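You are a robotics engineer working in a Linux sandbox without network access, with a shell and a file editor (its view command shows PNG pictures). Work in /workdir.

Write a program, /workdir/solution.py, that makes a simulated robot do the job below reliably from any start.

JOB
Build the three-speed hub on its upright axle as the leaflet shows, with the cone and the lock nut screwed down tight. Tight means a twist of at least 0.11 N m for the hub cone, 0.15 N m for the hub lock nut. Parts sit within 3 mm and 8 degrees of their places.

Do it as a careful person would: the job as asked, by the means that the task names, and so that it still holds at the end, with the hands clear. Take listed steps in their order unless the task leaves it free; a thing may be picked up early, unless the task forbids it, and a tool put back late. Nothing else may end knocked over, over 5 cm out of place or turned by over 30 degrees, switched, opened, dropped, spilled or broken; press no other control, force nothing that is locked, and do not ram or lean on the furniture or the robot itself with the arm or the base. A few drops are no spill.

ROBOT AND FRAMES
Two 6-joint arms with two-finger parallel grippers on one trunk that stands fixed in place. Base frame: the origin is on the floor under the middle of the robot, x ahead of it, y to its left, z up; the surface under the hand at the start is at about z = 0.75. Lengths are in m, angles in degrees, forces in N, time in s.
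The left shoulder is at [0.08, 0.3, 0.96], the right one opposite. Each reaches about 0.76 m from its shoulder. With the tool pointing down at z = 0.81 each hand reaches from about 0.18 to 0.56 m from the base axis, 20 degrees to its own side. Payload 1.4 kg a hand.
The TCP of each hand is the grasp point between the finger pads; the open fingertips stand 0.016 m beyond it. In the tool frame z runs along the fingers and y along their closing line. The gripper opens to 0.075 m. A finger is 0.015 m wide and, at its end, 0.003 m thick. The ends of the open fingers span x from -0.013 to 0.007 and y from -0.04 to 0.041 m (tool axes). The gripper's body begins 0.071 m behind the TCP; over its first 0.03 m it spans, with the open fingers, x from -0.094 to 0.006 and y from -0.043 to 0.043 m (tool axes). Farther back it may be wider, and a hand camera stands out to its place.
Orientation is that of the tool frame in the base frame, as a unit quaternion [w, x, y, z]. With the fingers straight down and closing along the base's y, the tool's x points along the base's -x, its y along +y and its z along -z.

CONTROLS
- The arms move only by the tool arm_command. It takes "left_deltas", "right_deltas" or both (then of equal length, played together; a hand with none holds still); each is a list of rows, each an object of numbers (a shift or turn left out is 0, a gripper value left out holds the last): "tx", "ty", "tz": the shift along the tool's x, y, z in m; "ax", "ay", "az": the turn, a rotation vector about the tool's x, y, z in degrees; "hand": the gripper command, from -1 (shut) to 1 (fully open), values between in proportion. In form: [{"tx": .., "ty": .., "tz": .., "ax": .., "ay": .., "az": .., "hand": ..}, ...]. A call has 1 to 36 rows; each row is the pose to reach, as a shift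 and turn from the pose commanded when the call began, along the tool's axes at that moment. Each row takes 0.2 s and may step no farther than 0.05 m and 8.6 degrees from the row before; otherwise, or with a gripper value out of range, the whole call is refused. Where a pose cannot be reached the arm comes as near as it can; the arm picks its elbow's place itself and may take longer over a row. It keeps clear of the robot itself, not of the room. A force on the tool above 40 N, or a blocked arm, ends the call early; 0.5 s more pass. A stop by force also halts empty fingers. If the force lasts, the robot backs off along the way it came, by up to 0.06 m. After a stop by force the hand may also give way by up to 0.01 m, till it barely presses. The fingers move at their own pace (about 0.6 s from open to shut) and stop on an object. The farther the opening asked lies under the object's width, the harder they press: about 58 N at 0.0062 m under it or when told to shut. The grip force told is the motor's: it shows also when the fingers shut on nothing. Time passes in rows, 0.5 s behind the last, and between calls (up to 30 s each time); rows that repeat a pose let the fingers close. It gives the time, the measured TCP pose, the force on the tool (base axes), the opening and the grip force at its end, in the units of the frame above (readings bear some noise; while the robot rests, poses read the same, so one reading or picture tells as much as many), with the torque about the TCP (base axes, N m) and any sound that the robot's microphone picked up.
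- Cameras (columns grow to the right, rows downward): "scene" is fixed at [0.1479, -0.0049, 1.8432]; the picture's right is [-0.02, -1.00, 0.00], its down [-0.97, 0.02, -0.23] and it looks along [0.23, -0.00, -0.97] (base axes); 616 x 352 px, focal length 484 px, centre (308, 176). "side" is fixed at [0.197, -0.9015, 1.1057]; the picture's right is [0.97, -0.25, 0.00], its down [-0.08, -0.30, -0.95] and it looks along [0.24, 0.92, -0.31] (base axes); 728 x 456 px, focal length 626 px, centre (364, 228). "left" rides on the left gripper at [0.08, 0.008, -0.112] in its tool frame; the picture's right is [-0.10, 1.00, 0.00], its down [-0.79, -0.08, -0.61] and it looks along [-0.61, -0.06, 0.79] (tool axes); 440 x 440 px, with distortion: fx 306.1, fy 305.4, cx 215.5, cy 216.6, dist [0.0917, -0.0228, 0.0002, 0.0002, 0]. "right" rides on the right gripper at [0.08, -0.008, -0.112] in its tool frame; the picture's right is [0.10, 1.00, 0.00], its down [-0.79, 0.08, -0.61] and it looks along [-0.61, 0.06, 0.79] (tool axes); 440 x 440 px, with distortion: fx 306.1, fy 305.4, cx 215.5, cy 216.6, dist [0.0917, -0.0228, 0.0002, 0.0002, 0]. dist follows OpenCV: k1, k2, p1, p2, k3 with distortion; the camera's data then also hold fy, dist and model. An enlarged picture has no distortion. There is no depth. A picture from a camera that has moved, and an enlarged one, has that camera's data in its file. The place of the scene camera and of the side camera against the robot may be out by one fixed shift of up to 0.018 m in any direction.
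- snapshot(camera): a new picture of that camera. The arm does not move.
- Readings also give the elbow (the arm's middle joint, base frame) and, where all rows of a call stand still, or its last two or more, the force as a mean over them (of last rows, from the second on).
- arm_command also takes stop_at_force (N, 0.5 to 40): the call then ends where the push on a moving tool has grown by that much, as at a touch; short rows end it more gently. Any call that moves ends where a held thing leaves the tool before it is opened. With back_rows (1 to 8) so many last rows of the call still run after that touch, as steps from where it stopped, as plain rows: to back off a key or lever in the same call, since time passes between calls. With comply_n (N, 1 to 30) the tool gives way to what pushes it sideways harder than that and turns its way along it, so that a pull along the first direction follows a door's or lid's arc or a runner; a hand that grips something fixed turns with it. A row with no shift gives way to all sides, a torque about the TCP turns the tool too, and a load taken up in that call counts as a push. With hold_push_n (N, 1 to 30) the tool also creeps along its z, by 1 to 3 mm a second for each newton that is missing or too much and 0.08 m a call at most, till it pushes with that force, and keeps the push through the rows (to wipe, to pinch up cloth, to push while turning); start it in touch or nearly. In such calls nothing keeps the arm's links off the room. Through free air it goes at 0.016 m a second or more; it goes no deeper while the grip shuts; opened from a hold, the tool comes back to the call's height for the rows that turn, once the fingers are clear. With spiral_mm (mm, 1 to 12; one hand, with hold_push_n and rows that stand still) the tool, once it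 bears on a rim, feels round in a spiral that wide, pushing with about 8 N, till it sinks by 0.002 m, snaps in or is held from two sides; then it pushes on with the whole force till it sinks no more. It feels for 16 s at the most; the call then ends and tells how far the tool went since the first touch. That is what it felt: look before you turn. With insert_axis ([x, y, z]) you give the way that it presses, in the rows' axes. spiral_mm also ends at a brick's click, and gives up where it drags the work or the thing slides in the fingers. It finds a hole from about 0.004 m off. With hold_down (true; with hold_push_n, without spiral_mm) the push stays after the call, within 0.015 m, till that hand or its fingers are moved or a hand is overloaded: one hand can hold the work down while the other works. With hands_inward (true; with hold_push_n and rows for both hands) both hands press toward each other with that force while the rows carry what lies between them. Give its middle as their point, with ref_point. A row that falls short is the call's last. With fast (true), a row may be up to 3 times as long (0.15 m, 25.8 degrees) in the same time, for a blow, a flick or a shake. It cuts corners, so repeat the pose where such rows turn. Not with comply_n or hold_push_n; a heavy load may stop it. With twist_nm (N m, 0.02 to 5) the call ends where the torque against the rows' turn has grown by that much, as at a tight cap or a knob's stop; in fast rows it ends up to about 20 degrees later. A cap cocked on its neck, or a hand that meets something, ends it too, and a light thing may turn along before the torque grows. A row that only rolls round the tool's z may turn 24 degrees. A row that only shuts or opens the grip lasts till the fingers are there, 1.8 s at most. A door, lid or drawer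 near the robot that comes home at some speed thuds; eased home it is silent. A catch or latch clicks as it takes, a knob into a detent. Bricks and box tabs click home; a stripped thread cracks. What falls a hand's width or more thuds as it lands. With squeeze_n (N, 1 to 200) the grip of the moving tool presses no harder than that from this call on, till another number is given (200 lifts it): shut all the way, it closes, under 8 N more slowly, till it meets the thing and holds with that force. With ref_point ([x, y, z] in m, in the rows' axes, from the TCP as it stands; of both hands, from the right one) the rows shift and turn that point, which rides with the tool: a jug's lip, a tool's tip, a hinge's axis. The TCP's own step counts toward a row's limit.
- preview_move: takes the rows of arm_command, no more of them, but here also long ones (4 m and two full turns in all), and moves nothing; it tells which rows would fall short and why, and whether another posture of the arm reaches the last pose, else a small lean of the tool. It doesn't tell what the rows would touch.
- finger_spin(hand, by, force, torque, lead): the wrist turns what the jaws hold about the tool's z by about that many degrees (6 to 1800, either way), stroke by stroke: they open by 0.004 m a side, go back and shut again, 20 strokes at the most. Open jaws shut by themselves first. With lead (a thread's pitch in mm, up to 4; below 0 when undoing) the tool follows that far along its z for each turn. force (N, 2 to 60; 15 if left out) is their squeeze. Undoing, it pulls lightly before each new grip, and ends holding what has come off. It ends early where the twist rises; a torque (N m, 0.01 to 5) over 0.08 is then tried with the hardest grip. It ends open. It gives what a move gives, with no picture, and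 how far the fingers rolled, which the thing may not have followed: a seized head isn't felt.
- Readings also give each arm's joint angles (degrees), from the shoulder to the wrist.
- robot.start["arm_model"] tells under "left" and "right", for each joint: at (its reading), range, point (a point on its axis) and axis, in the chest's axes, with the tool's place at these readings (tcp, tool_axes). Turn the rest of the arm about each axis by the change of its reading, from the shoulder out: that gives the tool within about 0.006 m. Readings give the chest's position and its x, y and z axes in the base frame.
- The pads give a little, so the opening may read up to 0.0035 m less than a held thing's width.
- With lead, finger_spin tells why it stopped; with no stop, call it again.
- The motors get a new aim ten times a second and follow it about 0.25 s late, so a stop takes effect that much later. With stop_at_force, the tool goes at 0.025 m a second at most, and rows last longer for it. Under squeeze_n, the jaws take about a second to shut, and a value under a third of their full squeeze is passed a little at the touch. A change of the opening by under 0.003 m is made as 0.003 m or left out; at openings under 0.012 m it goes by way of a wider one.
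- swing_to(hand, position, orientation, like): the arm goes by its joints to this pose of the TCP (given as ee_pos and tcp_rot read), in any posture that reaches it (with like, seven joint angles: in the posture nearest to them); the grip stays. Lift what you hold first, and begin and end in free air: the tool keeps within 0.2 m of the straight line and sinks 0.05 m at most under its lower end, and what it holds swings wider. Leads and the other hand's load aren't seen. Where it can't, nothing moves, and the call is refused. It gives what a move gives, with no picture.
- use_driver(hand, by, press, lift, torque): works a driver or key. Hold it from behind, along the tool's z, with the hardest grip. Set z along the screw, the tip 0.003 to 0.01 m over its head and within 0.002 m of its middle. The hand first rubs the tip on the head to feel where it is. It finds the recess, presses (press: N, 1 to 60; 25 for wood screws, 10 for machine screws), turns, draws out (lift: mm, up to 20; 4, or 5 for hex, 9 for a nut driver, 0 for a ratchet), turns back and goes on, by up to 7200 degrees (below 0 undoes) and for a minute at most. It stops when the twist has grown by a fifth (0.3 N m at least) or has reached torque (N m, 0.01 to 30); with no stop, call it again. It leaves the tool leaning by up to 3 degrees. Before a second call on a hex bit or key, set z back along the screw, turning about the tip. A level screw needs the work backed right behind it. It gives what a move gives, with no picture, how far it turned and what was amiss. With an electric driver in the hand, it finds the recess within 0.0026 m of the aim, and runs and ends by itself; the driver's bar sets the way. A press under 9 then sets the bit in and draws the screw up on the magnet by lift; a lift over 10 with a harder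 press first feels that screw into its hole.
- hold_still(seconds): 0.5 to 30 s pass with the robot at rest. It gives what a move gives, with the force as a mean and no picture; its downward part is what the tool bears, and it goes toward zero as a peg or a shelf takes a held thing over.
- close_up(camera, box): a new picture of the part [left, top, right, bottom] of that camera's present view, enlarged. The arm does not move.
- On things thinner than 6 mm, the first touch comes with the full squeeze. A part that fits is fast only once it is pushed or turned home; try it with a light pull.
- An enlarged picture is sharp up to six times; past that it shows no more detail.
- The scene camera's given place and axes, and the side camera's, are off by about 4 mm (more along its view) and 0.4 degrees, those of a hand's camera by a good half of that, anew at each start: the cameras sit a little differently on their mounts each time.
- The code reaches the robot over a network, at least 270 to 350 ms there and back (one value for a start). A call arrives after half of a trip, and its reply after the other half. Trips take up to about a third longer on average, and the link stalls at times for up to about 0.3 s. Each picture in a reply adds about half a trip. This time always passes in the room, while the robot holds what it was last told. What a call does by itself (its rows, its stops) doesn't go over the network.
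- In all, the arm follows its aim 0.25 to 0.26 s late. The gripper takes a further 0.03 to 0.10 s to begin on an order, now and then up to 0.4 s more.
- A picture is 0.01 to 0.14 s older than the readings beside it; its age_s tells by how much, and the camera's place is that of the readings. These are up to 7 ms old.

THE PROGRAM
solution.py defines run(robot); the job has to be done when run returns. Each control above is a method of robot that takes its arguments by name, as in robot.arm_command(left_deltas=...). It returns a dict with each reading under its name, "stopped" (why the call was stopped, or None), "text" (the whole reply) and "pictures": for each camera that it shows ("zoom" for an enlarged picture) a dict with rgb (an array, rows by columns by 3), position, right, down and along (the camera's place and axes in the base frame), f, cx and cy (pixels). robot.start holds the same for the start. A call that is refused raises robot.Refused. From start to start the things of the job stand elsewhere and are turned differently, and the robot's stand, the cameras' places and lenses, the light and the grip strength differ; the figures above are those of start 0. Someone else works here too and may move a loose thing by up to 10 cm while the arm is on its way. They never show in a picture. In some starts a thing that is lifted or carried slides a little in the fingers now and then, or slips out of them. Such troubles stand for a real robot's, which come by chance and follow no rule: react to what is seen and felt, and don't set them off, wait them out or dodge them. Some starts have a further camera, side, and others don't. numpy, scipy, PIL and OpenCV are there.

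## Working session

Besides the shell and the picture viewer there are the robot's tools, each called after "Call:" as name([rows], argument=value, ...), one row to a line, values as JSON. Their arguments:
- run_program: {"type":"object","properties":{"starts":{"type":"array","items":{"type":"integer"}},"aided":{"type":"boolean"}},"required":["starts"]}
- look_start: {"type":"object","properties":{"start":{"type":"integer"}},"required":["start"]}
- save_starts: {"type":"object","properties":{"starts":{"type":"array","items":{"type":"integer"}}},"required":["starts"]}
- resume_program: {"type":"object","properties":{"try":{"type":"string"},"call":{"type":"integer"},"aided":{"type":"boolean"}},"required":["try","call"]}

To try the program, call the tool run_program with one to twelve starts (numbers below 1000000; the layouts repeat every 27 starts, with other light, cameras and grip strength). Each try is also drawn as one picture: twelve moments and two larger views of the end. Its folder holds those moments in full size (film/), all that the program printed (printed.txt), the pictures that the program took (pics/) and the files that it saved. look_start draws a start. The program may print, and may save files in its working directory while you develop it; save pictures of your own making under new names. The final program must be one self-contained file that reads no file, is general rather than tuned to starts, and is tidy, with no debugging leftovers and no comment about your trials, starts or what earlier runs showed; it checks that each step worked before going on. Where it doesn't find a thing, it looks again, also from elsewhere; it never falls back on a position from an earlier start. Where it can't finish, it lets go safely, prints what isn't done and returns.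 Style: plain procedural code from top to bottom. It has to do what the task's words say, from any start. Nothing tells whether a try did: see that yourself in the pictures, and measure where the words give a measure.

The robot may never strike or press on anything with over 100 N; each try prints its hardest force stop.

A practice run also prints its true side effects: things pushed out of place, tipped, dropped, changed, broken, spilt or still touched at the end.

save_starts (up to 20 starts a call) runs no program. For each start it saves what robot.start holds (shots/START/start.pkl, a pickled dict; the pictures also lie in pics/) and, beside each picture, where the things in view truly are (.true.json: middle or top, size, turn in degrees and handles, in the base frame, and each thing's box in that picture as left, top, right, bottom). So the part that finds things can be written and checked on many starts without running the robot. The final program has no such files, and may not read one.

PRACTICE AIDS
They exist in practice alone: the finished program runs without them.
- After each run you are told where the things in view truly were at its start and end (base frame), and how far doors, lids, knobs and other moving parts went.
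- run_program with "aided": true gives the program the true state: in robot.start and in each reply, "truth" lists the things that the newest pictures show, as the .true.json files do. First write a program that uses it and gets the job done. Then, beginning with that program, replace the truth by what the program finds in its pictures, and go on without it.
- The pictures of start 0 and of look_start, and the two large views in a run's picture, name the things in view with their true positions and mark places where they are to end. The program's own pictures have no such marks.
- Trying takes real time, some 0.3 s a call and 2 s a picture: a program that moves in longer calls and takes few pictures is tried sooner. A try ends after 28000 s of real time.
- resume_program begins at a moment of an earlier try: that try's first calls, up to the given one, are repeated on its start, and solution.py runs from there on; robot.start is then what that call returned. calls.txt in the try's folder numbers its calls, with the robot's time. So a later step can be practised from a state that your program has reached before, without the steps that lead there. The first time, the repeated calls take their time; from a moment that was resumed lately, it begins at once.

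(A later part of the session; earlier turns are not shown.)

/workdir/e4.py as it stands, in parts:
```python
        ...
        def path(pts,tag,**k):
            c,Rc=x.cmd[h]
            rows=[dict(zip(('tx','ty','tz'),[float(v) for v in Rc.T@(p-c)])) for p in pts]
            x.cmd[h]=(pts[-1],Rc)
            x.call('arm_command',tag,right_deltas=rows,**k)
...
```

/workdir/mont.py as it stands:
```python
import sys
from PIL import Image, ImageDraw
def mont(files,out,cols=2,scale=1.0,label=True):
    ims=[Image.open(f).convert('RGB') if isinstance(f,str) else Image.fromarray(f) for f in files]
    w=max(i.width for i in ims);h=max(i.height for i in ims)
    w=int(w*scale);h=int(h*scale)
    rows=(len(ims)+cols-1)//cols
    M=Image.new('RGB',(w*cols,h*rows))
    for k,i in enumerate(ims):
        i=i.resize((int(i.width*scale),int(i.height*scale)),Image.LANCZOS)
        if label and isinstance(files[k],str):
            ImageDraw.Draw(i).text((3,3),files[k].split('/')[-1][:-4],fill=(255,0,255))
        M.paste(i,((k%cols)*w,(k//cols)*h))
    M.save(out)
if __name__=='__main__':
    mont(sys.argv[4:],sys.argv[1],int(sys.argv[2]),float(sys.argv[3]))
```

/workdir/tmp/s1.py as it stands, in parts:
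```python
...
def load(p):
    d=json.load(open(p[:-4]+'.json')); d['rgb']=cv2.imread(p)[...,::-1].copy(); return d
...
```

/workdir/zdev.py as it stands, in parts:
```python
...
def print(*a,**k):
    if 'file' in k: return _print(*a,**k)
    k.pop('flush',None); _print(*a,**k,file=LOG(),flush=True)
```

```bash
cd /workdir; P=runs/069_start515/pics; python3 mont.py tmp/m2.png 8 0.44 $(ls $P/*.png | tail -n 113 | head -n 64); sed -n '/^def set_pose/,/^def measure/p;/^def turn_by_planets/,/^def look_at_hub/p' src/i_handle.py; grep -n "^PINNED" -A3 src/h_plan.py; grep -n "PLANET_PINS =\|PAWL_PINS =" src/*.py
```

```text
def set_pose(job, part, T):
    """Gives a part of the hub a new pose; what sits on its pins goes along."""
    for other in job.parts:
        if other.fitted and other.base is part:
            set_pose(job, other, T @ inverse(part.pose) @ other.pose)
    part.pose = T


def measure(job, arm, base=None):
def turn_by_planets(view, T):
    """How far the carrier has turned from pose T (camera frame), told by where the brass tops of its planets show."""
    tops = np.concatenate([apply(pin, np.c_[circle(4.2, corners=16), np.full(16, PLANET.height)]) for pin in PLANET_PINS])
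    yellow = cv2.GaussianBlur(view.rgb[..., 1] * np.float32(np.exp(-view.arm.grey[1])) - view.rgb[..., 2], (0, 0), 4)
    return max(range(-60, 60), key=lambda turn: sample(yellow, to_pixels(view, apply(T @ spin(turn), tops))[None]).mean())


def look_at_hub(job, arm, part, rise=2.0, twist=5.0):
28:PINNED = {PLANET.name: (CARRIER, PLANET_PINS), PAWL.name: (PLATE, [T @ spin(8) for T in PAWL_PINS]),
29-          PLATE.name: (CARRIER, [spin(angle) @ pose((0, 0, 20)) for angle in (0, 120, 240)])}
30-
31-
src/b_parts.py:13:PLANET_PINS = [spin(angle) @ pose((14.25, 0, 8)) for angle in (-30, 90, 210)]
src/b_parts.py:14:PAWL_PINS = [spin(angle) @ pose((15.5, 0, 8), (0, 0, 90)) for angle in (0, 180)]
```

View /workdir/tmp/m2.png

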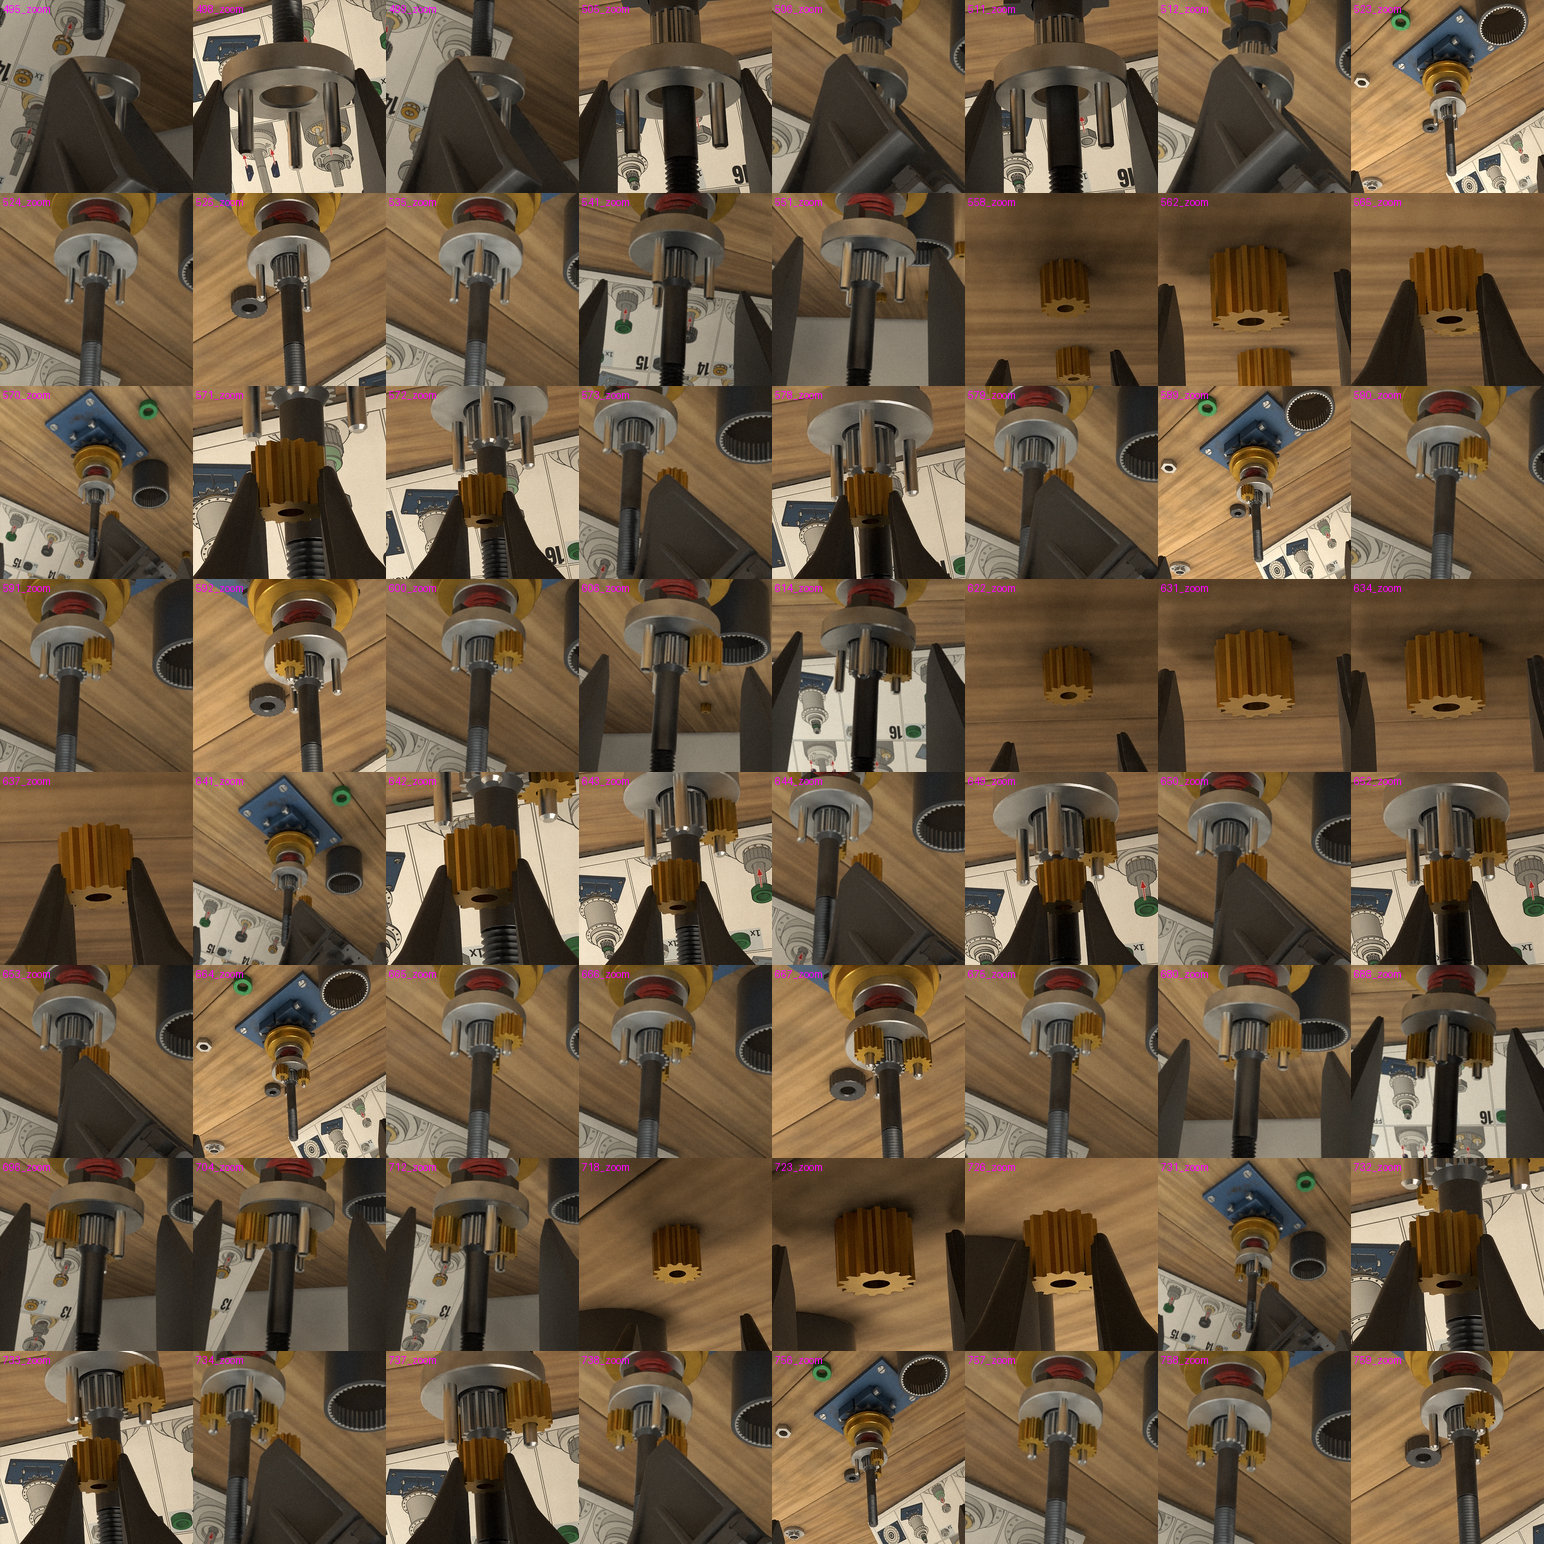

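```bash
cd /workdir; P=runs/069_start515/pics; python3 mont.py tmp/m2.png 3 1 $P/675_zoom.png $P/680_zoom.png $P/688_zoom.png $P/696_zoom.png $P/703_zoom.png $P/710_zoom.png; python3 - <<'E'
import json,numpy as np
for n in (675,680,688,696,703,710,731,734):
    d=json.load(open(f'/workdir/runs/069_start515/pics/{n}_zoom.json')); p=np.array(d['position']); print(n,p,round(np.degrees(np.arctan2(0.045-p[1],0.395-p[0]))))
E
sed -n '/^def choose_swing/,/^def choose_lift/p;/^def swing_range/,/^def choose_swing/p' src/h_plan.py; grep -n "^CARRIER =" -B2 -A4 src/b_parts.py
```

```text
675 [ 0.1826 -0.2031  1.0757] 49
680 [ 0.3612 -0.0894  0.9019] 76
688 [0.2667 0.0633 0.8918] -8
696 [ 0.3164 -0.0672  0.8904] 55
def swing_range(job, arm, part, pitch):
    """The widest run of headings along which the arm can hold a part that sits on the axle."""
    points, natural, ends = around_hub(job, arm, part), bearing(arm, part.pose[:3, 3]), []
    for sense in (-1, 1):
        angle = 0
        while abs(angle) <= 75 and can_straddle(job, arm, part, natural + angle, pitch, points):
            angle += 5 * sense
        ends.append(natural + angle - 5 * sense)
    return ends


def choose_swing(job, part, least=30):
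def choose_swing(job, part, least=30):
    """The arm, the pitch and the headings for turning a part on the axle."""
    options = [(arm, pitch, *swing_range(job, arm, part, pitch)) for arm in job.arms for pitch in (25, 30, 35, 40, 45)]
    arm, pitch, low, high = max(options, key=lambda option: min(option[3] - option[2], 130) - option[1] / 2)
    if high - low < least:
        raise Trouble(f"no arm can turn the {part.kind.name}")
    return SimpleNamespace(arm=arm, pitch=pitch, low=low, high=high)


def choose_lift_off(job, part):
85-                                         slab(8.2, 8.8, 10.5, 9.2, edges="t")], 0, 22, (1, 8.5))
86-CLUTCH = make_kind("sliding clutch", "grey", [slab(0, 7.8, CLUTCH_OUTLINE, 8.34)], 90, 34, (1, 8), range(0, 360, 90))
87:CARRIER = make_kind("planet carrier", "grey", [slab(0.6, 7.4, 20.5, 8.27), slab(7.4, 8, 19.9, 9.2, edges="t")]
88-                    + pins(PLANET_PINS, 2.2, 27.1), 120, 41, (1, 8))
89-PLANET = make_kind("planet gear", "brass", [slab(0, 12, PLANET_OUTLINE, 2.37)], 360 / 14, 13, (4, 12))
90-GEAR_RING = make_kind("gear ring", "grey", [slab(0, 41.9, 24.4, 22, edges="bs"), slab(30, 42.3, 22, 20.3, edges=""),
91-                                            slab(41.9, 42.4, 23.9, 22, edges="t")], 0, 48.8, (30, 42))Traceback (most recent call last):
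  File "/workdir/mont.py", line 16, in <module>
    mont(sys.argv[4:],sys.argv[1],int(sys.argv[2]),float(sys.argv[3]))
    ~~~~^^^^^^^^^^^^^^^^^^^^^^^^^^^^^^^^^^^^^^^^^^^^^^^^^^^^^^^^^^^^^^
  File "/workdir/mont.py", line 4, in mont
    ims=[Image.open(f).convert('RGB') if isinstance(f,str) else Image.fromarray(f) for f in files]
         ~~~~~~~~~~^^^
    fp = builtins.open(filename, "rb")
FileNotFoundError: [Errno 2] No such file or directory: 'runs/069_start515/pics/703_zoom.png'
Traceback (most recent call last):
  File "<stdin>", line 3, in <module>
FileNotFoundError: [Errno 2] No such file or directory: '/workdir/runs/069_start515/pics/703_zoom.json'
```

View /workdir/tmp/m2.png

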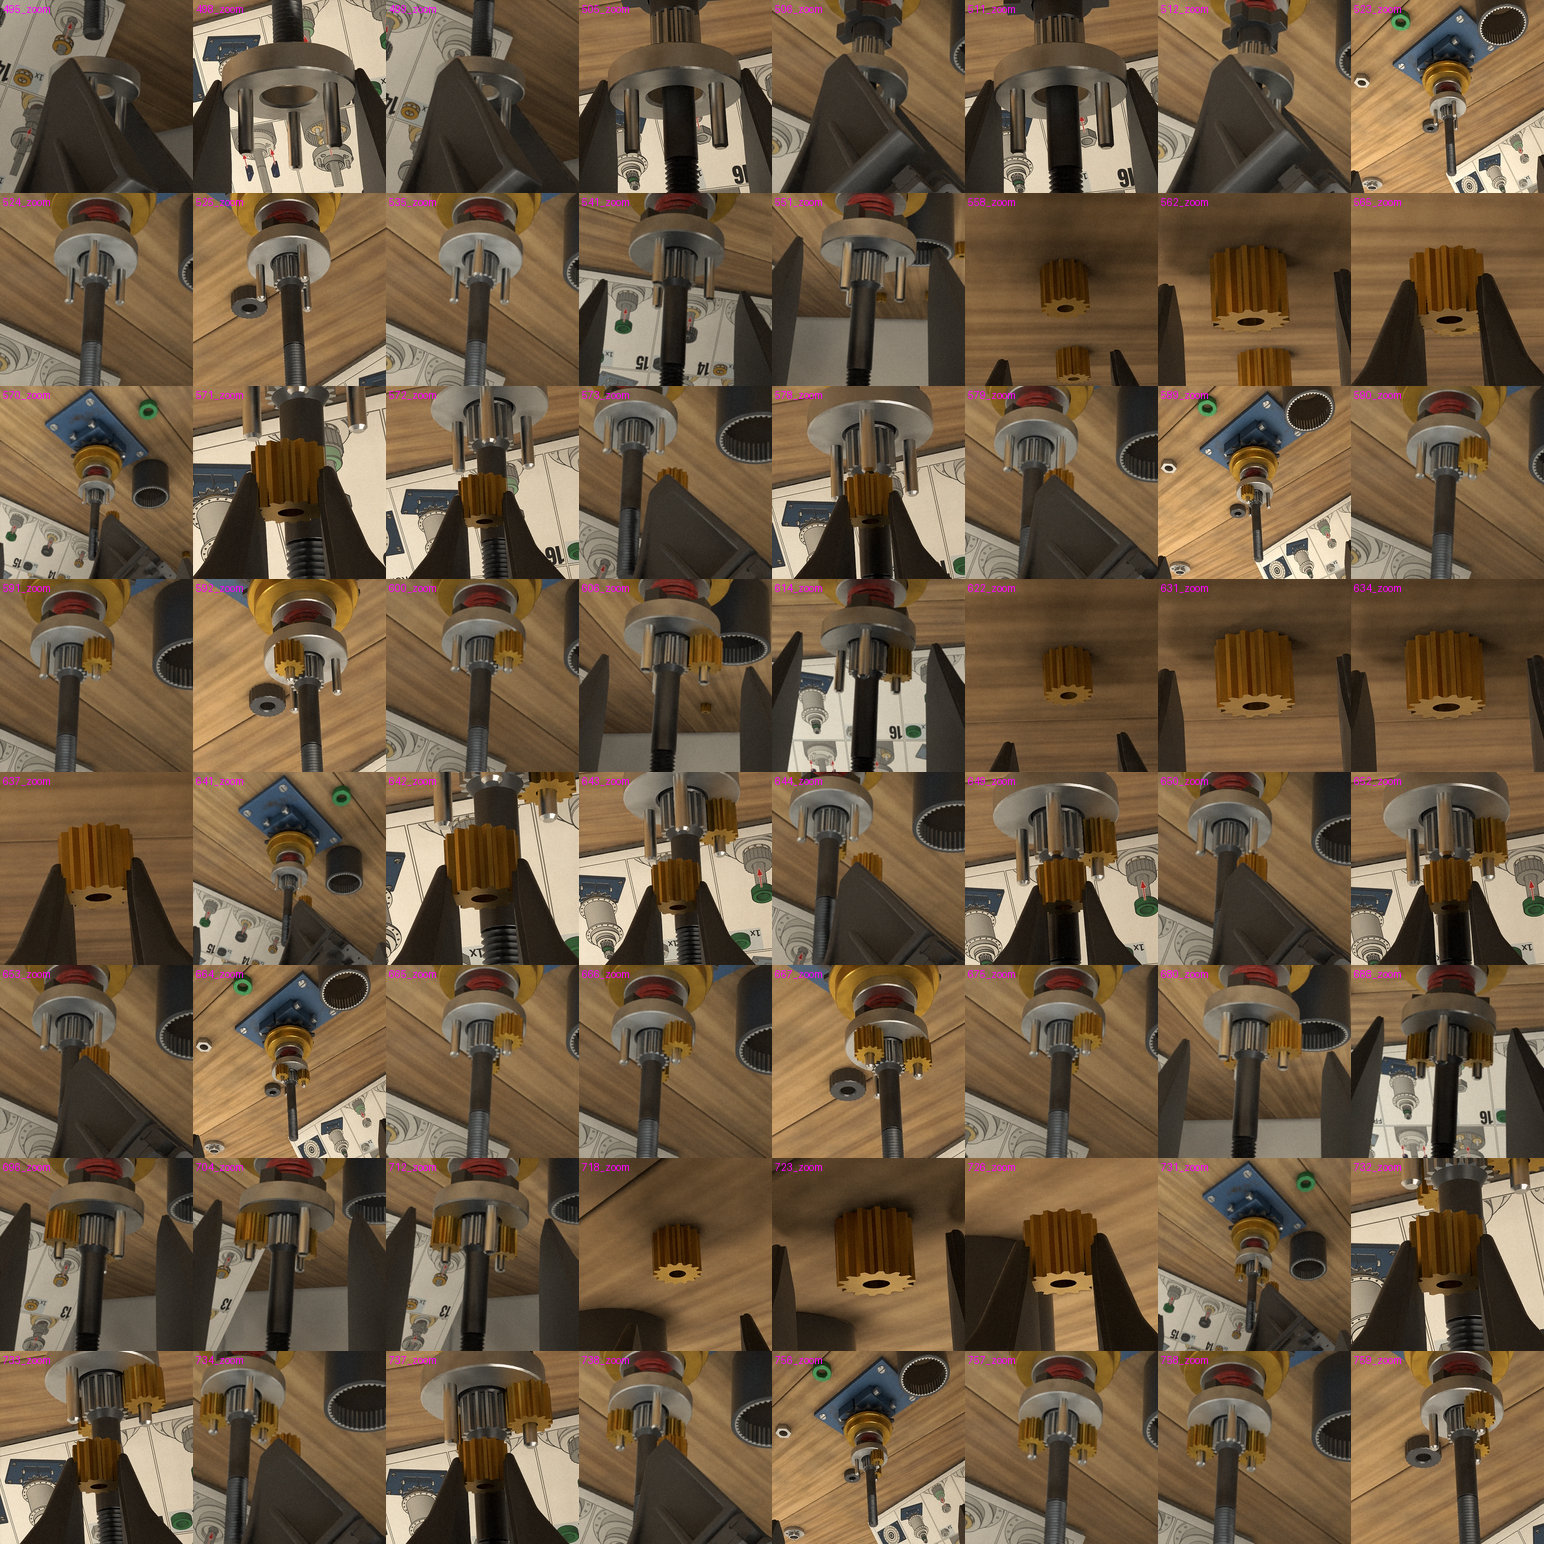

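```bash
cd /workdir; P=runs/069_start515/pics; F=$(ls $P/*.png | awk -F/ '{n=$NF+0; if(n>=675&&n<=712) print}'); echo $F; python3 mont.py tmp/m3.png 3 0.9 $F; python3 - $F <<'E'
import json,sys,numpy as np
for f in sys.argv[1:]:
    d=json.load(open(f[:-4]+'.json')); p=np.array(d['position']); print(f[-12:],p,round(np.degrees(np.arctan2(0.045-p[1],0.395-p[0]))))
E
```

```text
runs/069_start515/pics/675_zoom.png runs/069_start515/pics/680_zoom.png runs/069_start515/pics/688_zoom.png runs/069_start515/pics/696_zoom.png runs/069_start515/pics/704_zoom.png runs/069_start515/pics/712_zoom.png
675_zoom.png [ 0.1826 -0.2031  1.0757] 49
680_zoom.png [ 0.3612 -0.0894  0.9019] 76
688_zoom.png [0.2667 0.0633 0.8918] -8
696_zoom.png [ 0.3164 -0.0672  0.8904] 55
704_zoom.png [ 0.332  -0.0762  0.8873] 63
712_zoom.png [ 0.3205 -0.0678  0.8902] 57
```

View /workdir/tmp/m3.png

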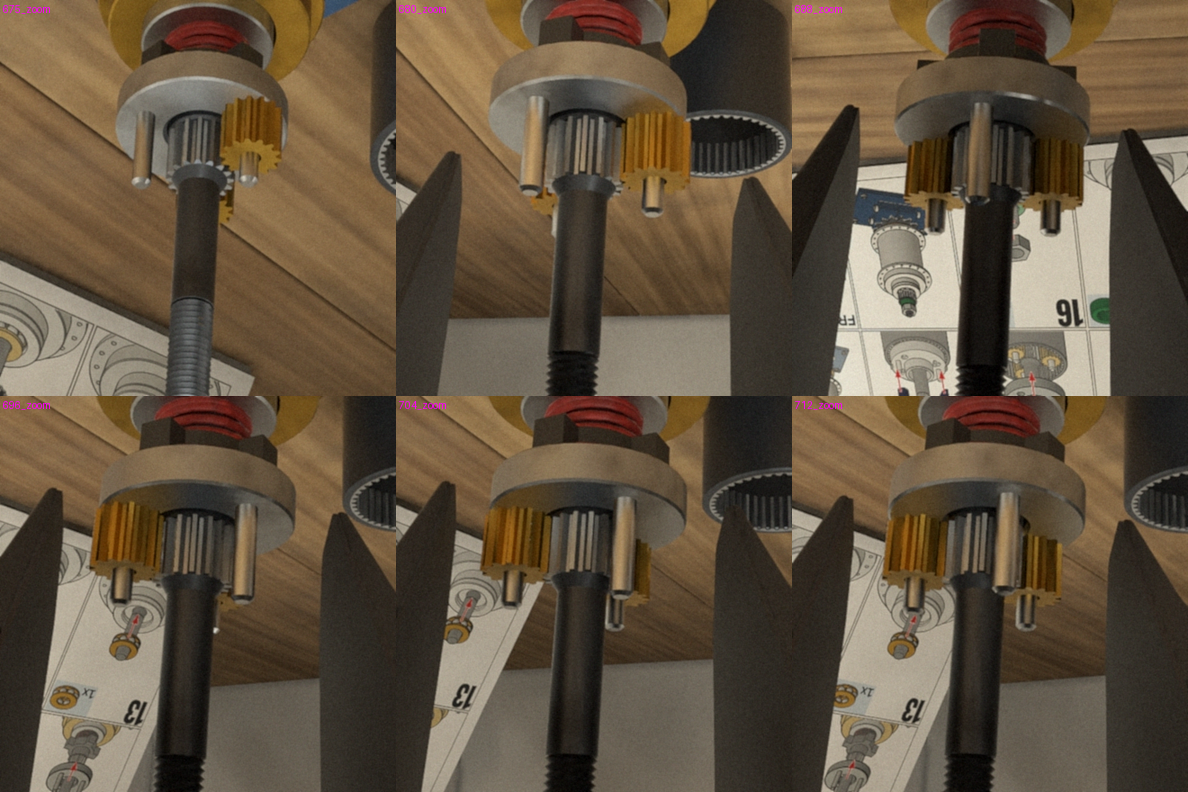

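```bash
cd /workdir; sed -n '/^def tilt_freedom/,/^def aim_past/p;/^def close_on/,/^def wiggle/p;/^def put_down/,/^def tilt_up/p' src/i_handle.py; sed -n '/^def free_spots/,/^def choose_relay/p;/^def choose_rescue/,/^def tilts/p' src/h_plan.py
```

```text
def tilt_freedom(kind):
    """How freely a fit may tilt a held part. The spring's slanted end turns would fake a tilt."""
    return 0.003 if kind is SPRING else 1


def look_in_hand(job, arm):
    """Measures how the held part sits in the fingers, also where it has tipped between them. Returns how far it has moved."""
    kind, tool = arm.held.kind, tool_now(arm)
    middle = apply(tool @ arm.grip, (kind.middle, 0, kind.height / 2))
    view = close_up(arm, middle, np.hypot(2 * kind.radius, kind.height) + 18)
    spread, screens = (2, 2, 2, *[4 * tilt_freedom(kind)] * 2, 4 if kind.period else 0.01), screens_near(job, middle)
    seen, found = locate([view], kind.shape, view.tool @ arm.grip, spread, 5, screens, tries=4)
    if found < 0.45:
        pivot = inverse(arm.hold) @ pose((kind.grasp, 0, np.mean(kind.band)))
        for tilt in (-8, 8, -16, 16, -24, 24):
            grip = pose(pivot[:3, 3], (0, tilt, 0)) @ pose(-pivot[:3, 3]) @ arm.grip
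            tipped, better = locate([view], kind.shape, view.tool @ grip, spread, 8, screens)
            if better > max(found + 0.05, 0.45):
                seen, found = tipped, better
    change = difference(seen, view.tool @ arm.grip)
    note("hand", arm, view, kind, seen, found, change)
    if found < 0.27 or lean_of(arm.hold @ inverse(view.tool) @ seen) > 11:
        raise Trouble(f"the {kind.name} does not sit right in the fingers")
    arm.grip = inverse(view.tool) @ seen
    return change


def aim_past(arm, goal, change):
def close_on(job, arm, part, hold, width):
    """Brings the fingers exactly round a lying part and shuts them; higher up, if they catch something wider below.

    Returns the hold that they have got.
    """
    opening = arm.opening
    for _ in range(3):
        for allowed in (1.3, 1.3, 2, 2, 2.5, 3.5):
            steer(arm, part.pose @ hold, 0.9)
            if np.abs(difference(part.pose @ hold, tool_now(arm))[:3]).max() > 2:
                home_in(arm, part.pose @ hold, 1.2, 0)
            look_at_part(job, arm, part, 3)
            off = np.abs(difference(part.pose @ hold, tool_now(arm))[:3]).max()
            if off < allowed:
                break
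        if off > 3.5:
            raise Trouble(f"the fingers can't get round the {part.kind.name}")
        set_fingers(arm, 0)
        note("width", arm.width, arm.reply[arm.side + "_grasp_force"])
        excess = arm.width - width
        if (-7 if part.kind.proper else -4.5) < excess < 2.5:
            return hold
        set_fingers(arm, opening)
        if excess < 0:
            break
        hold = raised(hold, 1.2)
        move(arm, raised(arm.aim, 5), settle=0)
    raise Lost(part, "was missed by the fingers")


def roomy_opening(job, part, way, T):
    """The opening with which the fingers come down to pose T: wider than they need, where there is room for that."""
    points = obstacles(job, way.arm, part, parking_pose(other_arm(job, way.arm)))
    for gap in (8, 6):
        opening = min(width_of(part.kind, way.grip) + 2 * gap, WIDEST)
        if min(clearance(job, raised(T, up), gripper_solids(opening), points, floor=False) for up in (0, 15, 40)) > gap:
            return opening
    return width_of(part.kind, way.grip) + 2 * way.gap


def take(job, part, way):
    """Picks a part up from the table."""
    arm, kind = way.arm, part.kind
    hold, width = hold_of(kind, way.grip, way.pitch, way.lowest), width_of(kind, way.grip)
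    job.tried += [(arm.side, way.pitch), failure := failed_pick(arm, part.pose, way.pitch)]
    above = kind.height - kind.band[0] + 12
    make_room(job, arm, raised(part.pose @ hold, above))
    set_fingers(arm, roomy_opening(job, part, way, part.pose @ hold), squeeze_n=15 if way.lowest else 200)
    travel(job, arm, raised(part.pose @ hold, above))
    planned = part.pose
    look_at_part(job, arm, part, 15)
    turn = heading(part.pose[:, 0]) - heading(planned[:, 0])
    if kind.period >= 60 and abs(wrap(turn, kind.period)) > 15:
        raise Trouble(f"the {kind.name} lies otherwise than thought")
    if kind.period:
        part.pose = part.pose @ spin(wrap(turn, kind.period) - turn)
    hover = raised(part.pose @ hold, above - 5)
    steer(arm, hover, 1.5, 2)
    if np.abs(difference(hover, tool_now(arm))[:3]).max() > 2.5:
        home_in(arm, hover, 1.5, 0)
    if not move(arm, raised(arm.aim, 6 - above), step=7, settle=0):
        raise Trouble(f"the fingers met something on their way to the {kind.name}")
    try:
        arm.hold = close_on(job, arm, part, hold, width)
    except Trouble:
        part.pose = planned
        raise
    arm.held, arm.grip, arm.bias = part, inverse(tool_now(arm)) @ part.pose, np.eye(4)
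    arm.grip[1, 3] = inverse(hold)[1, 3]
    job.tried.remove(failure)
    for rise in (24, 14, 14):
        if held_height(arm) < 11 and not move(arm, raised(arm.aim, rise), step=8, settle=1):
            raise Trouble(f"the {kind.name} did not come up")
    look_in_hand(job, arm)


def held_pose(arm):
    return arm.bias @ tool_now(arm) @ arm.grip


def held_height(arm):
    return held_pose(arm)[2, 3] - TABLE


def ease(arm):
    """Takes back what the tool is aimed below its place, so that it does not spring down when it comes free."""
    pressed = tool_now(arm)[2, 3] - arm.aim[2, 3]
    if pressed > 4:
        move(arm, raised(arm.aim, pressed - 2), settle=0)


def let_go(arm):
    """Opens the fingers a little and lifts them off the part."""
    ease(arm)
    part = arm.held
    part.pose, arm.held = held_pose(arm), None
    set_fingers(arm, arm.width + 1 + 2 * FINGER_GAP)
    move(arm, raised(tool_now(arm), part.kind.height - part.kind.band[0] + 12), step=8, settle=0)


def lower(arm, height, step, guided=0.0, press=12.0):
    """Lowers the held part to a height, kept on its line for the first guided millimetres. Tells whether it got there.

    Where the part catches, the tool is aimed past it by press millimetres at the most.
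    """
    line = held_pose(arm)
    slack = press - max(0, tool_now(arm)[2, 3] - arm.aim[2, 3])
    while (left := held_height(arm) - height) > 0.7 and slack > 0:
        off = (line - held_pose(arm))[:3, 3]
        down = np.clip(left, 2, step if left > 15 else min(step, 5))
        if not move(arm, nudged(arm.aim, np.r_[0.7 * off[:2] * (off[2] < guided), -down, 0, 0, 0]), step=6, settle=0):
            return False
        slack = min(press, slack - down + left - (held_height(arm) - height))
        note("+", np.r_[-(line - held_pose(arm))[:2, 3], held_height(arm), arm.reply[arm.side + "_force"][2]].round(1))
    note("lower", height)
    return left <= 0.7


def wiggle(arm, middle, radius, twist=0.0):
def put_down(job, arm, at):
    """Sets the held part down on the table. One that has tipped in the fingers is let go when its rim touches."""
    part = arm.held
    arm.grip, arm.bias = inverse(arm.hold), np.eye(4)
    make_room(job, arm, raised(at, 25) @ arm.hold)
    travel(job, arm, raised(at, 25) @ arm.hold)
    lower(arm, -2, 6, press=7)
    if held_height(arm) > 6 + 0.4 * part.kind.radius:
        raise Trouble(f"the {part.kind.name} does not get down to the table")
    let_go(arm)
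    part.pose = upright(part.pose, 0, part.pose)
    look_at_part(job, arm, part, 8)


def roll_over(arm, ahead):
    """Drags the loosely held part over its rim, which bears on the table, till the hand sinks as the part tilts."""
    set_fingers(arm, 0, squeeze_n=6)
    low = tool_now(arm)[2, 3] - 0.15 * arm.held.kind.width
    for _ in range(9):
        height = tool_now(arm)[2, 3]
        if height <= low or not move(arm, pose(5 * ahead + UP * (height - 15 - arm.aim[2, 3])) @ arm.aim, settle=0):
            break
        note("+", tool_now(arm)[:3, 3].round(1))
    note("lower", low)


def lower_to_table(arm):
    """Lowers the held part, however it is tilted, till it bears on the table."""
    lower(arm, held_pose(arm)[2, 3] - apply(held_pose(arm), arm.held.kind.studs)[:, 2].min() - 6, 5, press=8)


def stand_up(job, part, way):
    """Turns a tipped part over by pitching the hand, rolls it the rest of the way on the table, and looks how it lies then."""
    arm = way.arm
    note("TURNOVER", part.kind.name, arm.side, way.pitch, way.grip, way.gap, way.end, way.roll, way.at[:2, 3], yaw_of(way.at))
    take(job, part, way)
    make_room(job, arm, way.at)
    travel(job, arm, raised(way.at, part.kind.radius + 15))
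    lower_to_table(arm)
    if way.roll:
        roll_over(arm, way.roll * toward(yaw_of(way.at)))
    let_go(arm)
    job.parts = [other for other in job.parts if other is not part]
    search(job, way.at[:3, 3])


def tilt_up(job, part):
def free_spots(job, part, width=240, most=10):
    """Places on the table to put a part down between two grips, the roomiest and nearest to the robot's middle first."""
    points = obstacles(job, job.arms[0], part, pose((0, 0, 3000)))[:, :2]
    spots = [np.array([x, y]) for x in range(300, 481, 20) for y in job.stand[1, 3] + np.arange(-width, width + 1, 20)]
    rooms = [np.linalg.norm(points - spot, axis=1).min() - part.kind.radius for spot in spots]
    costs = [np.hypot(spot[0] - 380, spot[1]) / 5 - min(room, 70) for spot, room in zip(spots, rooms)]
    chosen = []
    for k in np.argsort(costs, kind="stable"):
        if rooms[k] > 25 and tuple(spots[k]) not in job.tried and all(np.linalg.norm(spots[k] - other) > 55 for other in chosen):
            chosen.append(spots[k])
    return chosen[:most]


def picks(job, part, gap, lowest=0.0):
    """The ways in which a hand can take a part from the table, wherever it is to go."""
    most, grips = 2 if part.kind is PAWL else 1, range(0, 360, 90) if part.kind.proper in REVERSIBLE else part.kind.grips
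    for pitch, arm in product(PITCHES + (-10, -20, -25, -30), job.arms):
        least = abs(pitch) / 10 if lowest else abs(pitch - 20) / 15
        least += extent(arm, part.pose[:3, 3]) / 400 + 2 * job.tried.count((arm.side, pitch))
        for cost, grip in best_grips(job, arm, part, part.pose, pitch, grips, most, gap, lowest):
            yield SimpleNamespace(cost=least + cost, arm=arm, pitch=pitch, grip=grip, gap=gap, lowest=lowest)


def choose_relay(job, part, berths, gap, limit):
def choose_rescue(job, part):
    """The best way to take a part away from the stand, if need be with a finger over its base plate; or None."""
    styles = ((0, FINGER_GAP, 0), (1, 2.5, 0), (2, FINGER_GAP, OVER_BASE),
              (2.5, 2.5, OVER_BASE), (3, 1.5, 0), (5, 1.5, OVER_BASE))
    options = [(pick.cost + cost, pick) for cost, gap, lowest in styles for pick in picks(job, part, gap, lowest)]
    return min(options, key=lambda option: option[0])[1] if options else None


def lean_after(kind, hold, pitch):
    """How far from upright a tipped part will be that is taken by a hold and brought to another pitch of the hand."""
    lean = lean_of(tool_pose((0, 0, 0), 0, pitch) @ inverse(hold) @ kind.shape[0]["frame"])
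    return min(lean, 180 - lean) if kind.proper in REVERSIBLE else lean


def turnover_spot(job, part, way):
    """The tool's pose for setting a part down at the pitch way.end, with room to roll it on; or None."""
    arm, solids = way.arm, (*gripper_solids(part.kind.width + 2 * FINGER_GAP), WRIST_MOTOR)
    points, roll = obstacles(job, arm, part, parking_pose(other_arm(job, arm))), 30 * way.roll
    for spot, turn in product(free_spots(job, part, 380, 40), (0, 30, -30, 60, -60, 90, -90)):
        at = tool_pose((*spot, TABLE + 15), bearing(arm, spot) + turn, way.end)
        poses = [pose(ahead * toward(yaw_of(at)) + up * UP) @ at for ahead, up in ((0, 0), (roll, 0), (0, 60))]
        if arm.outward * spot[1] > -CROSSING and all(clearance(job, T, solids, points, floor=False) > 6 for T in poses):
            if all(reaches(arm, T) for T in poses):
                return at
    return None


def choose_turnover(job, part):
    """How to take a tipped part, to what pitch to bring the hand, which way to roll the part then, and where; or None."""
    kind, ways = part.kind, []
    for gap, arm, pitch in product((FINGER_GAP, 2), job.arms, (-35, -30, -20, -10, 0, 30, 40, 50)):
        for cost, grip in best_grips(job, arm, part, part.pose, pitch, kind.grips, 2, gap):
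            hold = hold_of(kind, grip, pitch)
            for end in (50, 40, -20, -30, -35):
                lean = lean_after(kind, hold, end)
                if lean < lean_after(kind, hold, pitch) - 55:
                    ways.append(SimpleNamespace(cost=cost + max(lean, 15) / 8 - gap + job.tried.count((arm.side, pitch)), arm=arm,
                                                pitch=pitch, grip=grip, gap=gap, lowest=0.0, end=end,
                                                roll=np.sign(pitch - end) * (lean > 35 and kind.proper is not GEAR_RING)))
    for way in sorted(ways, key=lambda way: way.cost)[:20]:
        way.at = turnover_spot(job, part, way)
        if way.at is not None:
            return way
    return None


def tilts(job, part):
```

```bash
cd /workdir; ls runs/069_start524/pics | tail -32 | grep png | tr '\n' ' '; cat > tmp/s2.py <<'E'
import sys,json,glob,numpy as np,cv2,inspect
sys.path.insert(0,'/workdir')
import final_069 as S
print(inspect.getsource(S.locate)); print(inspect.getsource(S.placed)); print(inspect.getsource(S.hidden))
E
python3 tmp/s2.py; grep -n "job.table" src/*.py; grep -n "^AXLE\b\|^AXLE =" -A3 src/b_parts.py; cat zdev.py | head -70; cat x8.py
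```

```text
054_zoom.png 055_zoom.png 056_left.png 059_left.png 060_zoom.png 061_zoom.png 062_left.png 064_left.png 065_zoom.png 067_zoom.png 068_left.png 070_left.png 071_zoom.png 072_zoom.png 073_left.png 075_zoom.png def locate(views, shape, guess, spread, reach=0.0, screens=(), widths=NARROWING, bare=False, tries=1):
    """Fits a shape's pose in the room to views from one camera. Returns the pose and the share of its edges found.

    spread is how far the guess may be out (three shifts, three turns), reach how many millimetres to search round it.
    screens are other things, as (shape, pose in the room); unless bare, the camera's own gripper hides things too.
    With several tries, the guess itself is the first of them, and each is also fitted narrowly, which keeps it off nearby edges.
    """
    seen = [(view, inverse(view.eye)) for view in views]
    covers = [[(other, back @ T) for other, T in screens] + ([] if bare else [view.hand]) for view, back in seen]
    spread, starts = np.asarray(spread, float), [] if reach and tries == 1 else [np.zeros(6)]
    if reach:
        view, back = seen[0]
        points, directions = visible_edges(view, shape, back @ guess, covers[0])
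        if len(points) < 10:
            return guess, 0.0
        middle = apply(guess, points.mean(0))
        slope = (to_pixels(view, apply(back, middle + np.diag(spread[:3]))) - to_pixels(view, apply(back, middle))).T
        within = reach * view.f / apply(back, middle)[2]
        shifts = best_shifts(view, *trace(view, back @ guess, points, directions), within, tries - len(starts))
        starts += [np.r_[spread[:3] * np.linalg.lstsq(slope, shift, rcond=None)[0], 0, 0, 0] for shift in shifts]

    def layout(x):
        return [(view, shape, back @ nudged(guess, x), cover) for (view, back), cover in zip(seen, covers)]

    plans = [(start, widths) for start in starts[:2]] + [(start, widths[1:]) for start in starts if tries > 1]
    fits = [fit_edges(layout, spread, *plan) for plan in plans]
    x, _, found = max(fits, key=lambda fit: np.mean(fit[2]) - 0.01 * np.linalg.norm(fit[0] / spread))
    return nudged(guess, x), float(np.mean(found))

def placed(arm, picture):
    """A view that knows the tool's and the camera's true poses."""
    view = make_view(picture)
    view.arm, view.read = arm, view.stated @ inverse(arm.stated_mount)
    view.tool = true_pose(arm, view.read)
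    view.eye = view.tool @ arm.mount
    view.hand = (gripper_solids(arm.width, 0.8), inverse(arm.mount))
    return view

def hidden(shape, points, eye):
    """Which points have some of the shape between them and the eye (all in the shape's frame)."""
    out, back = np.zeros(len(points), bool), inverse(shape[0]["frame"])
    points, eye = apply(back, points), apply(back, eye)
    ray = eye - points
    rise = np.where(np.abs(ray[:, 2]) < 1e-6, 1e-6, ray[:, 2])
    level = np.maximum((ray[:, :2] ** 2).sum(1), 1e-9)
    for piece in shape:
        ends = (np.array([[piece["low"] + 0.1], [piece["high"] - 0.1]]) - points[:, 2]) / rise
        off = points[:, :2] - piece["middle"]
        nearest = -(off * ray[:, :2]).sum(1) / level
        half = np.sqrt(np.maximum(nearest ** 2 - ((off ** 2).sum(1) - piece["reach"] ** 2) / level, 0))
        first = np.maximum(np.maximum(ends.min(0), nearest - half), 0)
        last = np.minimum(np.minimum(ends.max(0), nearest + half), 1)
        k = np.nonzero((last > first) & ~out)[0]
        if len(k):
            t = first[k, None] + (last - first)[k, None] * np.linspace(0.01, 0.99, 40)
            cell = (off[k, None] + t[..., None] * ray[k, None, :2] + piece["reach"]) * 10 + 0.5
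            cell = np.clip(cell.astype(int), 0, len(piece["solid"]) - 1)
            out[k] = piece["solid"][cell[..., 1], cell[..., 0]].any(1)
    return out

src/g_search.py:156:    return ((points[..., :2] > job.table[0]) & (points[..., :2] < job.table[1])).all(-1)
src/g_search.py:164:        job.table = np.array([(xs.min(), ys.min()), (xs.max(), ys.max())])
9:AXLE = [slab(27.8, 79.5, 7.75, edges="ts"), slab(79.5, SUN_TOP, 7.4, edges=""), slab(SUN_TOP, 94.9, 4.72, edges=""),
10-        slab(94.9, 127.2, 4.72), slab(127.2, AXLE_TIP - 1, 4.75, edges="s"), slab(AXLE_TIP - 1, AXLE_TIP, 3.8, edges="t")]
11-STAND_POINTS = studs(STAND + AXLE + [slab(4, 4.8, oblong(35 - inset, 55 - inset)) for inset in (2.5, 5, 8)])
12-FINGER_RIM = np.array([(0, 13.8), (1, 14.2), (1.8, 14.9), (2.5, 14.2), (2.9, 13), (7.2, -12), (15, -31)])

# ======== development harness
import pickle, time, os, traceback
np.set_printoptions(precision=2, suppress=True, linewidth=200)
class Tap:
    def __init__(s, robot):
        s.r = robot; s.start = robot.start; s.Refused = robot.Refused; s.n = 0; s.t = robot.start.get('t', 0); s.wall = 0; s.log = []
    def __getattr__(s, name):
        f = getattr(s.r, name)
        def call(**k):
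            t = time.time(); s.n += 1
            r = f(**k); s.wall += time.time() - t; s.t = r.get('t', s.t)
            if 'truth' in r and r['truth']: s.truth = r['truth']
            extra = [l for l in r['text'].split('\n') if any(w in l for w in ('sound', 'reach', 'heard', 'click', 'thud', 'crack', 'left the'))]
            if (r['stopped'] or extra) and name != 'preview_move': print('   [call %d %s] stopped=%s %s' % (s.n, name, r['stopped'], extra))
            return r
        return call
def new_job(robot):
    job = SimpleNamespace(arms=[make_arm(robot, s) for s in ('right', 'left')], parts=[], fixed_points=np.zeros((0, 3)), walls=TRUNK+(convex(box((-400,2000),(400,2000),(0,2000))),), leaflet=(), table=np.zeros((2,2)), foot=None, tried=[], stand=None, sightings=[])
    return job
def slim(view): return dict(rgb=view.rgb, f=view.f, centre=view.centre, stated=view.stated, eye=view.eye, tool=view.tool, side=view.arm.side, width=view.arm.width, mount=view.arm.mount)
NAMES={'large hub ball cage':LARGE_CAGE,'sprocket driver':DRIVER,'brass ball ring':BALL_RING,'red clutch spring':SPRING,'sliding clutch':CLUTCH,'planet carrier':CARRIER,'planet gear':PLANET,'toothed gear ring':GEAR_RING,'pawl plate':PLATE,'blue pawl':PAWL,'hub shell':SHELL,'small hub ball cage':SMALL_CAGE,'hub cone':CONE,'green axle spacer':SPACER,'hub lock nut':NUT}
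def fat(d):
    S=d['stated']; v=make_view(dict(rgb=d['rgb'],f=d['f'],cx=d['centre'][0]+.5,cy=d['centre'][1]+.5,right=S[:3,0],down=S[:3,1],along=S[:3,2],position=S[:3,3]/1000))
    v.eye=d['eye']; v.tool=d['tool']; v.hand=(gripper_solids(d['width'],0.8),inverse(d['mount'])); v.side=d['side']; v.arm=SimpleNamespace(width=d['width'],mount=d['mount'],side=d['side']); return v
NOTE=dict(n=0,robot=None,first=(np.zeros(3),))
def overlay(view,items,s=1,cols=((255,0,255),(0,255,255),(255,255,0),(0,255,0))):
    im=(255*(view.rgb/255.)**0.8).astype(np.uint8)
    for k,(shape,T,scr) in enumerate(items):
        p,d=visible_edges(view,shape,T,scr)
        for u in to_pixels(view,apply(T,p)).round().astype(int): im[u[1],u[0]]=cols[k%4]
    return im
PEND=[]
def note(tag,*a):
    if tag=='checkpoint': return checkpoint(a[0],str(a[1]))
    if tag=='+': PEND.append(a[0]); return
    if tag=='first': NOTE['first']=a; return
    if tag=='steer': a=(*PEND,*a)
    if tag=='lower': a=(*a,*PEND)
    PEND.clear()
    r=NOTE['robot']; n=r.n if r else 0
    if tag in('look','hand','anchor'):
        arm,view,kind,seen,found,d=a
        cv2.imwrite(f'n{n:04d}_{tag}.jpg',overlay(view,[(kind.shape,inverse(view.eye)@seen,[view.hand])])[...,::-1]); a=(arm.side,kind.name,round(found,2),d)
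    if tag=='peek':
        arm=a[0]; v=close_up(arm,tool_now(arm)[:3,3],90); cv2.imwrite(f'n{n:04d}_peek.jpg',v.rgb[...,::-1]); a=(tool_now(arm)[:3,3].round(1),arm.aim[:3,3].round(1),arm.width,arm.reply[arm.side+'_grasp_force'],arm.reply[arm.side+'_force'])
    if tag=='hub':
        cv2.imwrite(f'n{n:04d}_{tag}.jpg',overlay(a[0][0][0],[q[1:] for q in a[0]])[...,::-1]); a=a[1:]
    if tag=='measure':
        E,x,f=a; h=len(E)//2
        cv2.imwrite(f'n{n:04d}_{tag}.jpg',np.hstack([overlay(e[0][0],[q[1:] for q in e]) for e in (E[:h],E[h:])])[...,::-1]); a=(x.round(1),f)+(('REFIT from',*NOTE['first']) if len(x)>6 and np.abs(NOTE['first'][0]-x[6:9]).max()>.01 else ())
    if tag=='identify':
        view,parts=a
        cv2.imwrite(f'n{n:04d}_{tag}{len(os.listdir("."))}.jpg',overlay(view,[(p.kind.shape,inverse(view.eye)@p.pose,[]) for p in parts[:1]])[...,::-1]); a=['%s %.2f |'%(p.kind.name,p.score) for p in parts[:2]]
    if tag=='scan':
        job,view,wood,looked,unknown=a
        m=np.dstack([wood*150+unknown*100,wood*120+taken_cells(job)*100,(looked&~wood)*200]).astype(np.uint8)[::-1,::-1]
        m=cv2.resize(m,None,fx=3,fy=3,interpolation=cv2.INTER_NEAREST)[:438]; im=view.rgb.copy(); im[known_pixels(job,view,5)]//=2
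        cv2.imwrite(f'n{n:04d}_{tag}.jpg',np.hstack([im[:438],m])[...,::-1]); pickle.dump((slim(view),view.arm.grey),open(f'n{n:04d}_scan.pkl','wb'))
        a=(view.arm.side,view.tool[:3,3].round(),round(pitch_of(view.tool)),job.table.ravel(),[l.corners[:4].mean(0).round() for l in job.leaflet],int(unknown.sum()))
    import re
    t=' '.join(str(round(v,2) if isinstance(v,float) else v) for v in a); t=re.sub(r' +',' ',t).replace('[ ','[').replace(' ]',']')
    print(n,round(r.t) if r else 0,tag,t,file=LOG(),flush=True)
def checkpoint(job,name):
    r=job.arms[0].robot; kinds=[p.kind for p in job.parts]
    for a in job.arms: a.robot=None; a.reply={k:v for k,v in a.reply.items() if k!='pictures'}
    for p in job.parts: p.kind=p.kind.name
    pickle.dump((job,r.n,{k:v for k,v in r.start.items()}),open(f'cp_{name}.pkl','wb'))
    for a in job.arms: a.robot=r
    for p,k in zip(job.parts,kinds): p.kind=k
RESUME=None; LAST=18
final_run=run
def run(robot):
    cv2.setNumThreads(1)
    robot=Tap(robot); NOTE['robot']=robot; t0=time.time()
    try:
        if RESUME:
            job=restore(robot,'/workdir/runs/%s/cp_%d.pkl'%RESUME)
            for n,k in list(enumerate(ORDER))[RESUME[1]:LAST]:
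                if not build(job,k): print('FAILED',n,k.name); break
                checkpoint(job,str(n+1))
            clear_hands(job)
        else:
            del ORDER[LAST:]; final_run(robot)
    except Exception: print(traceback.format_exc()[-1200:])
    print('calls',robot.n,'wall',round(time.time()-t0),'in calls',round(robot.wall),'cpu',round(time.process_time()))
```

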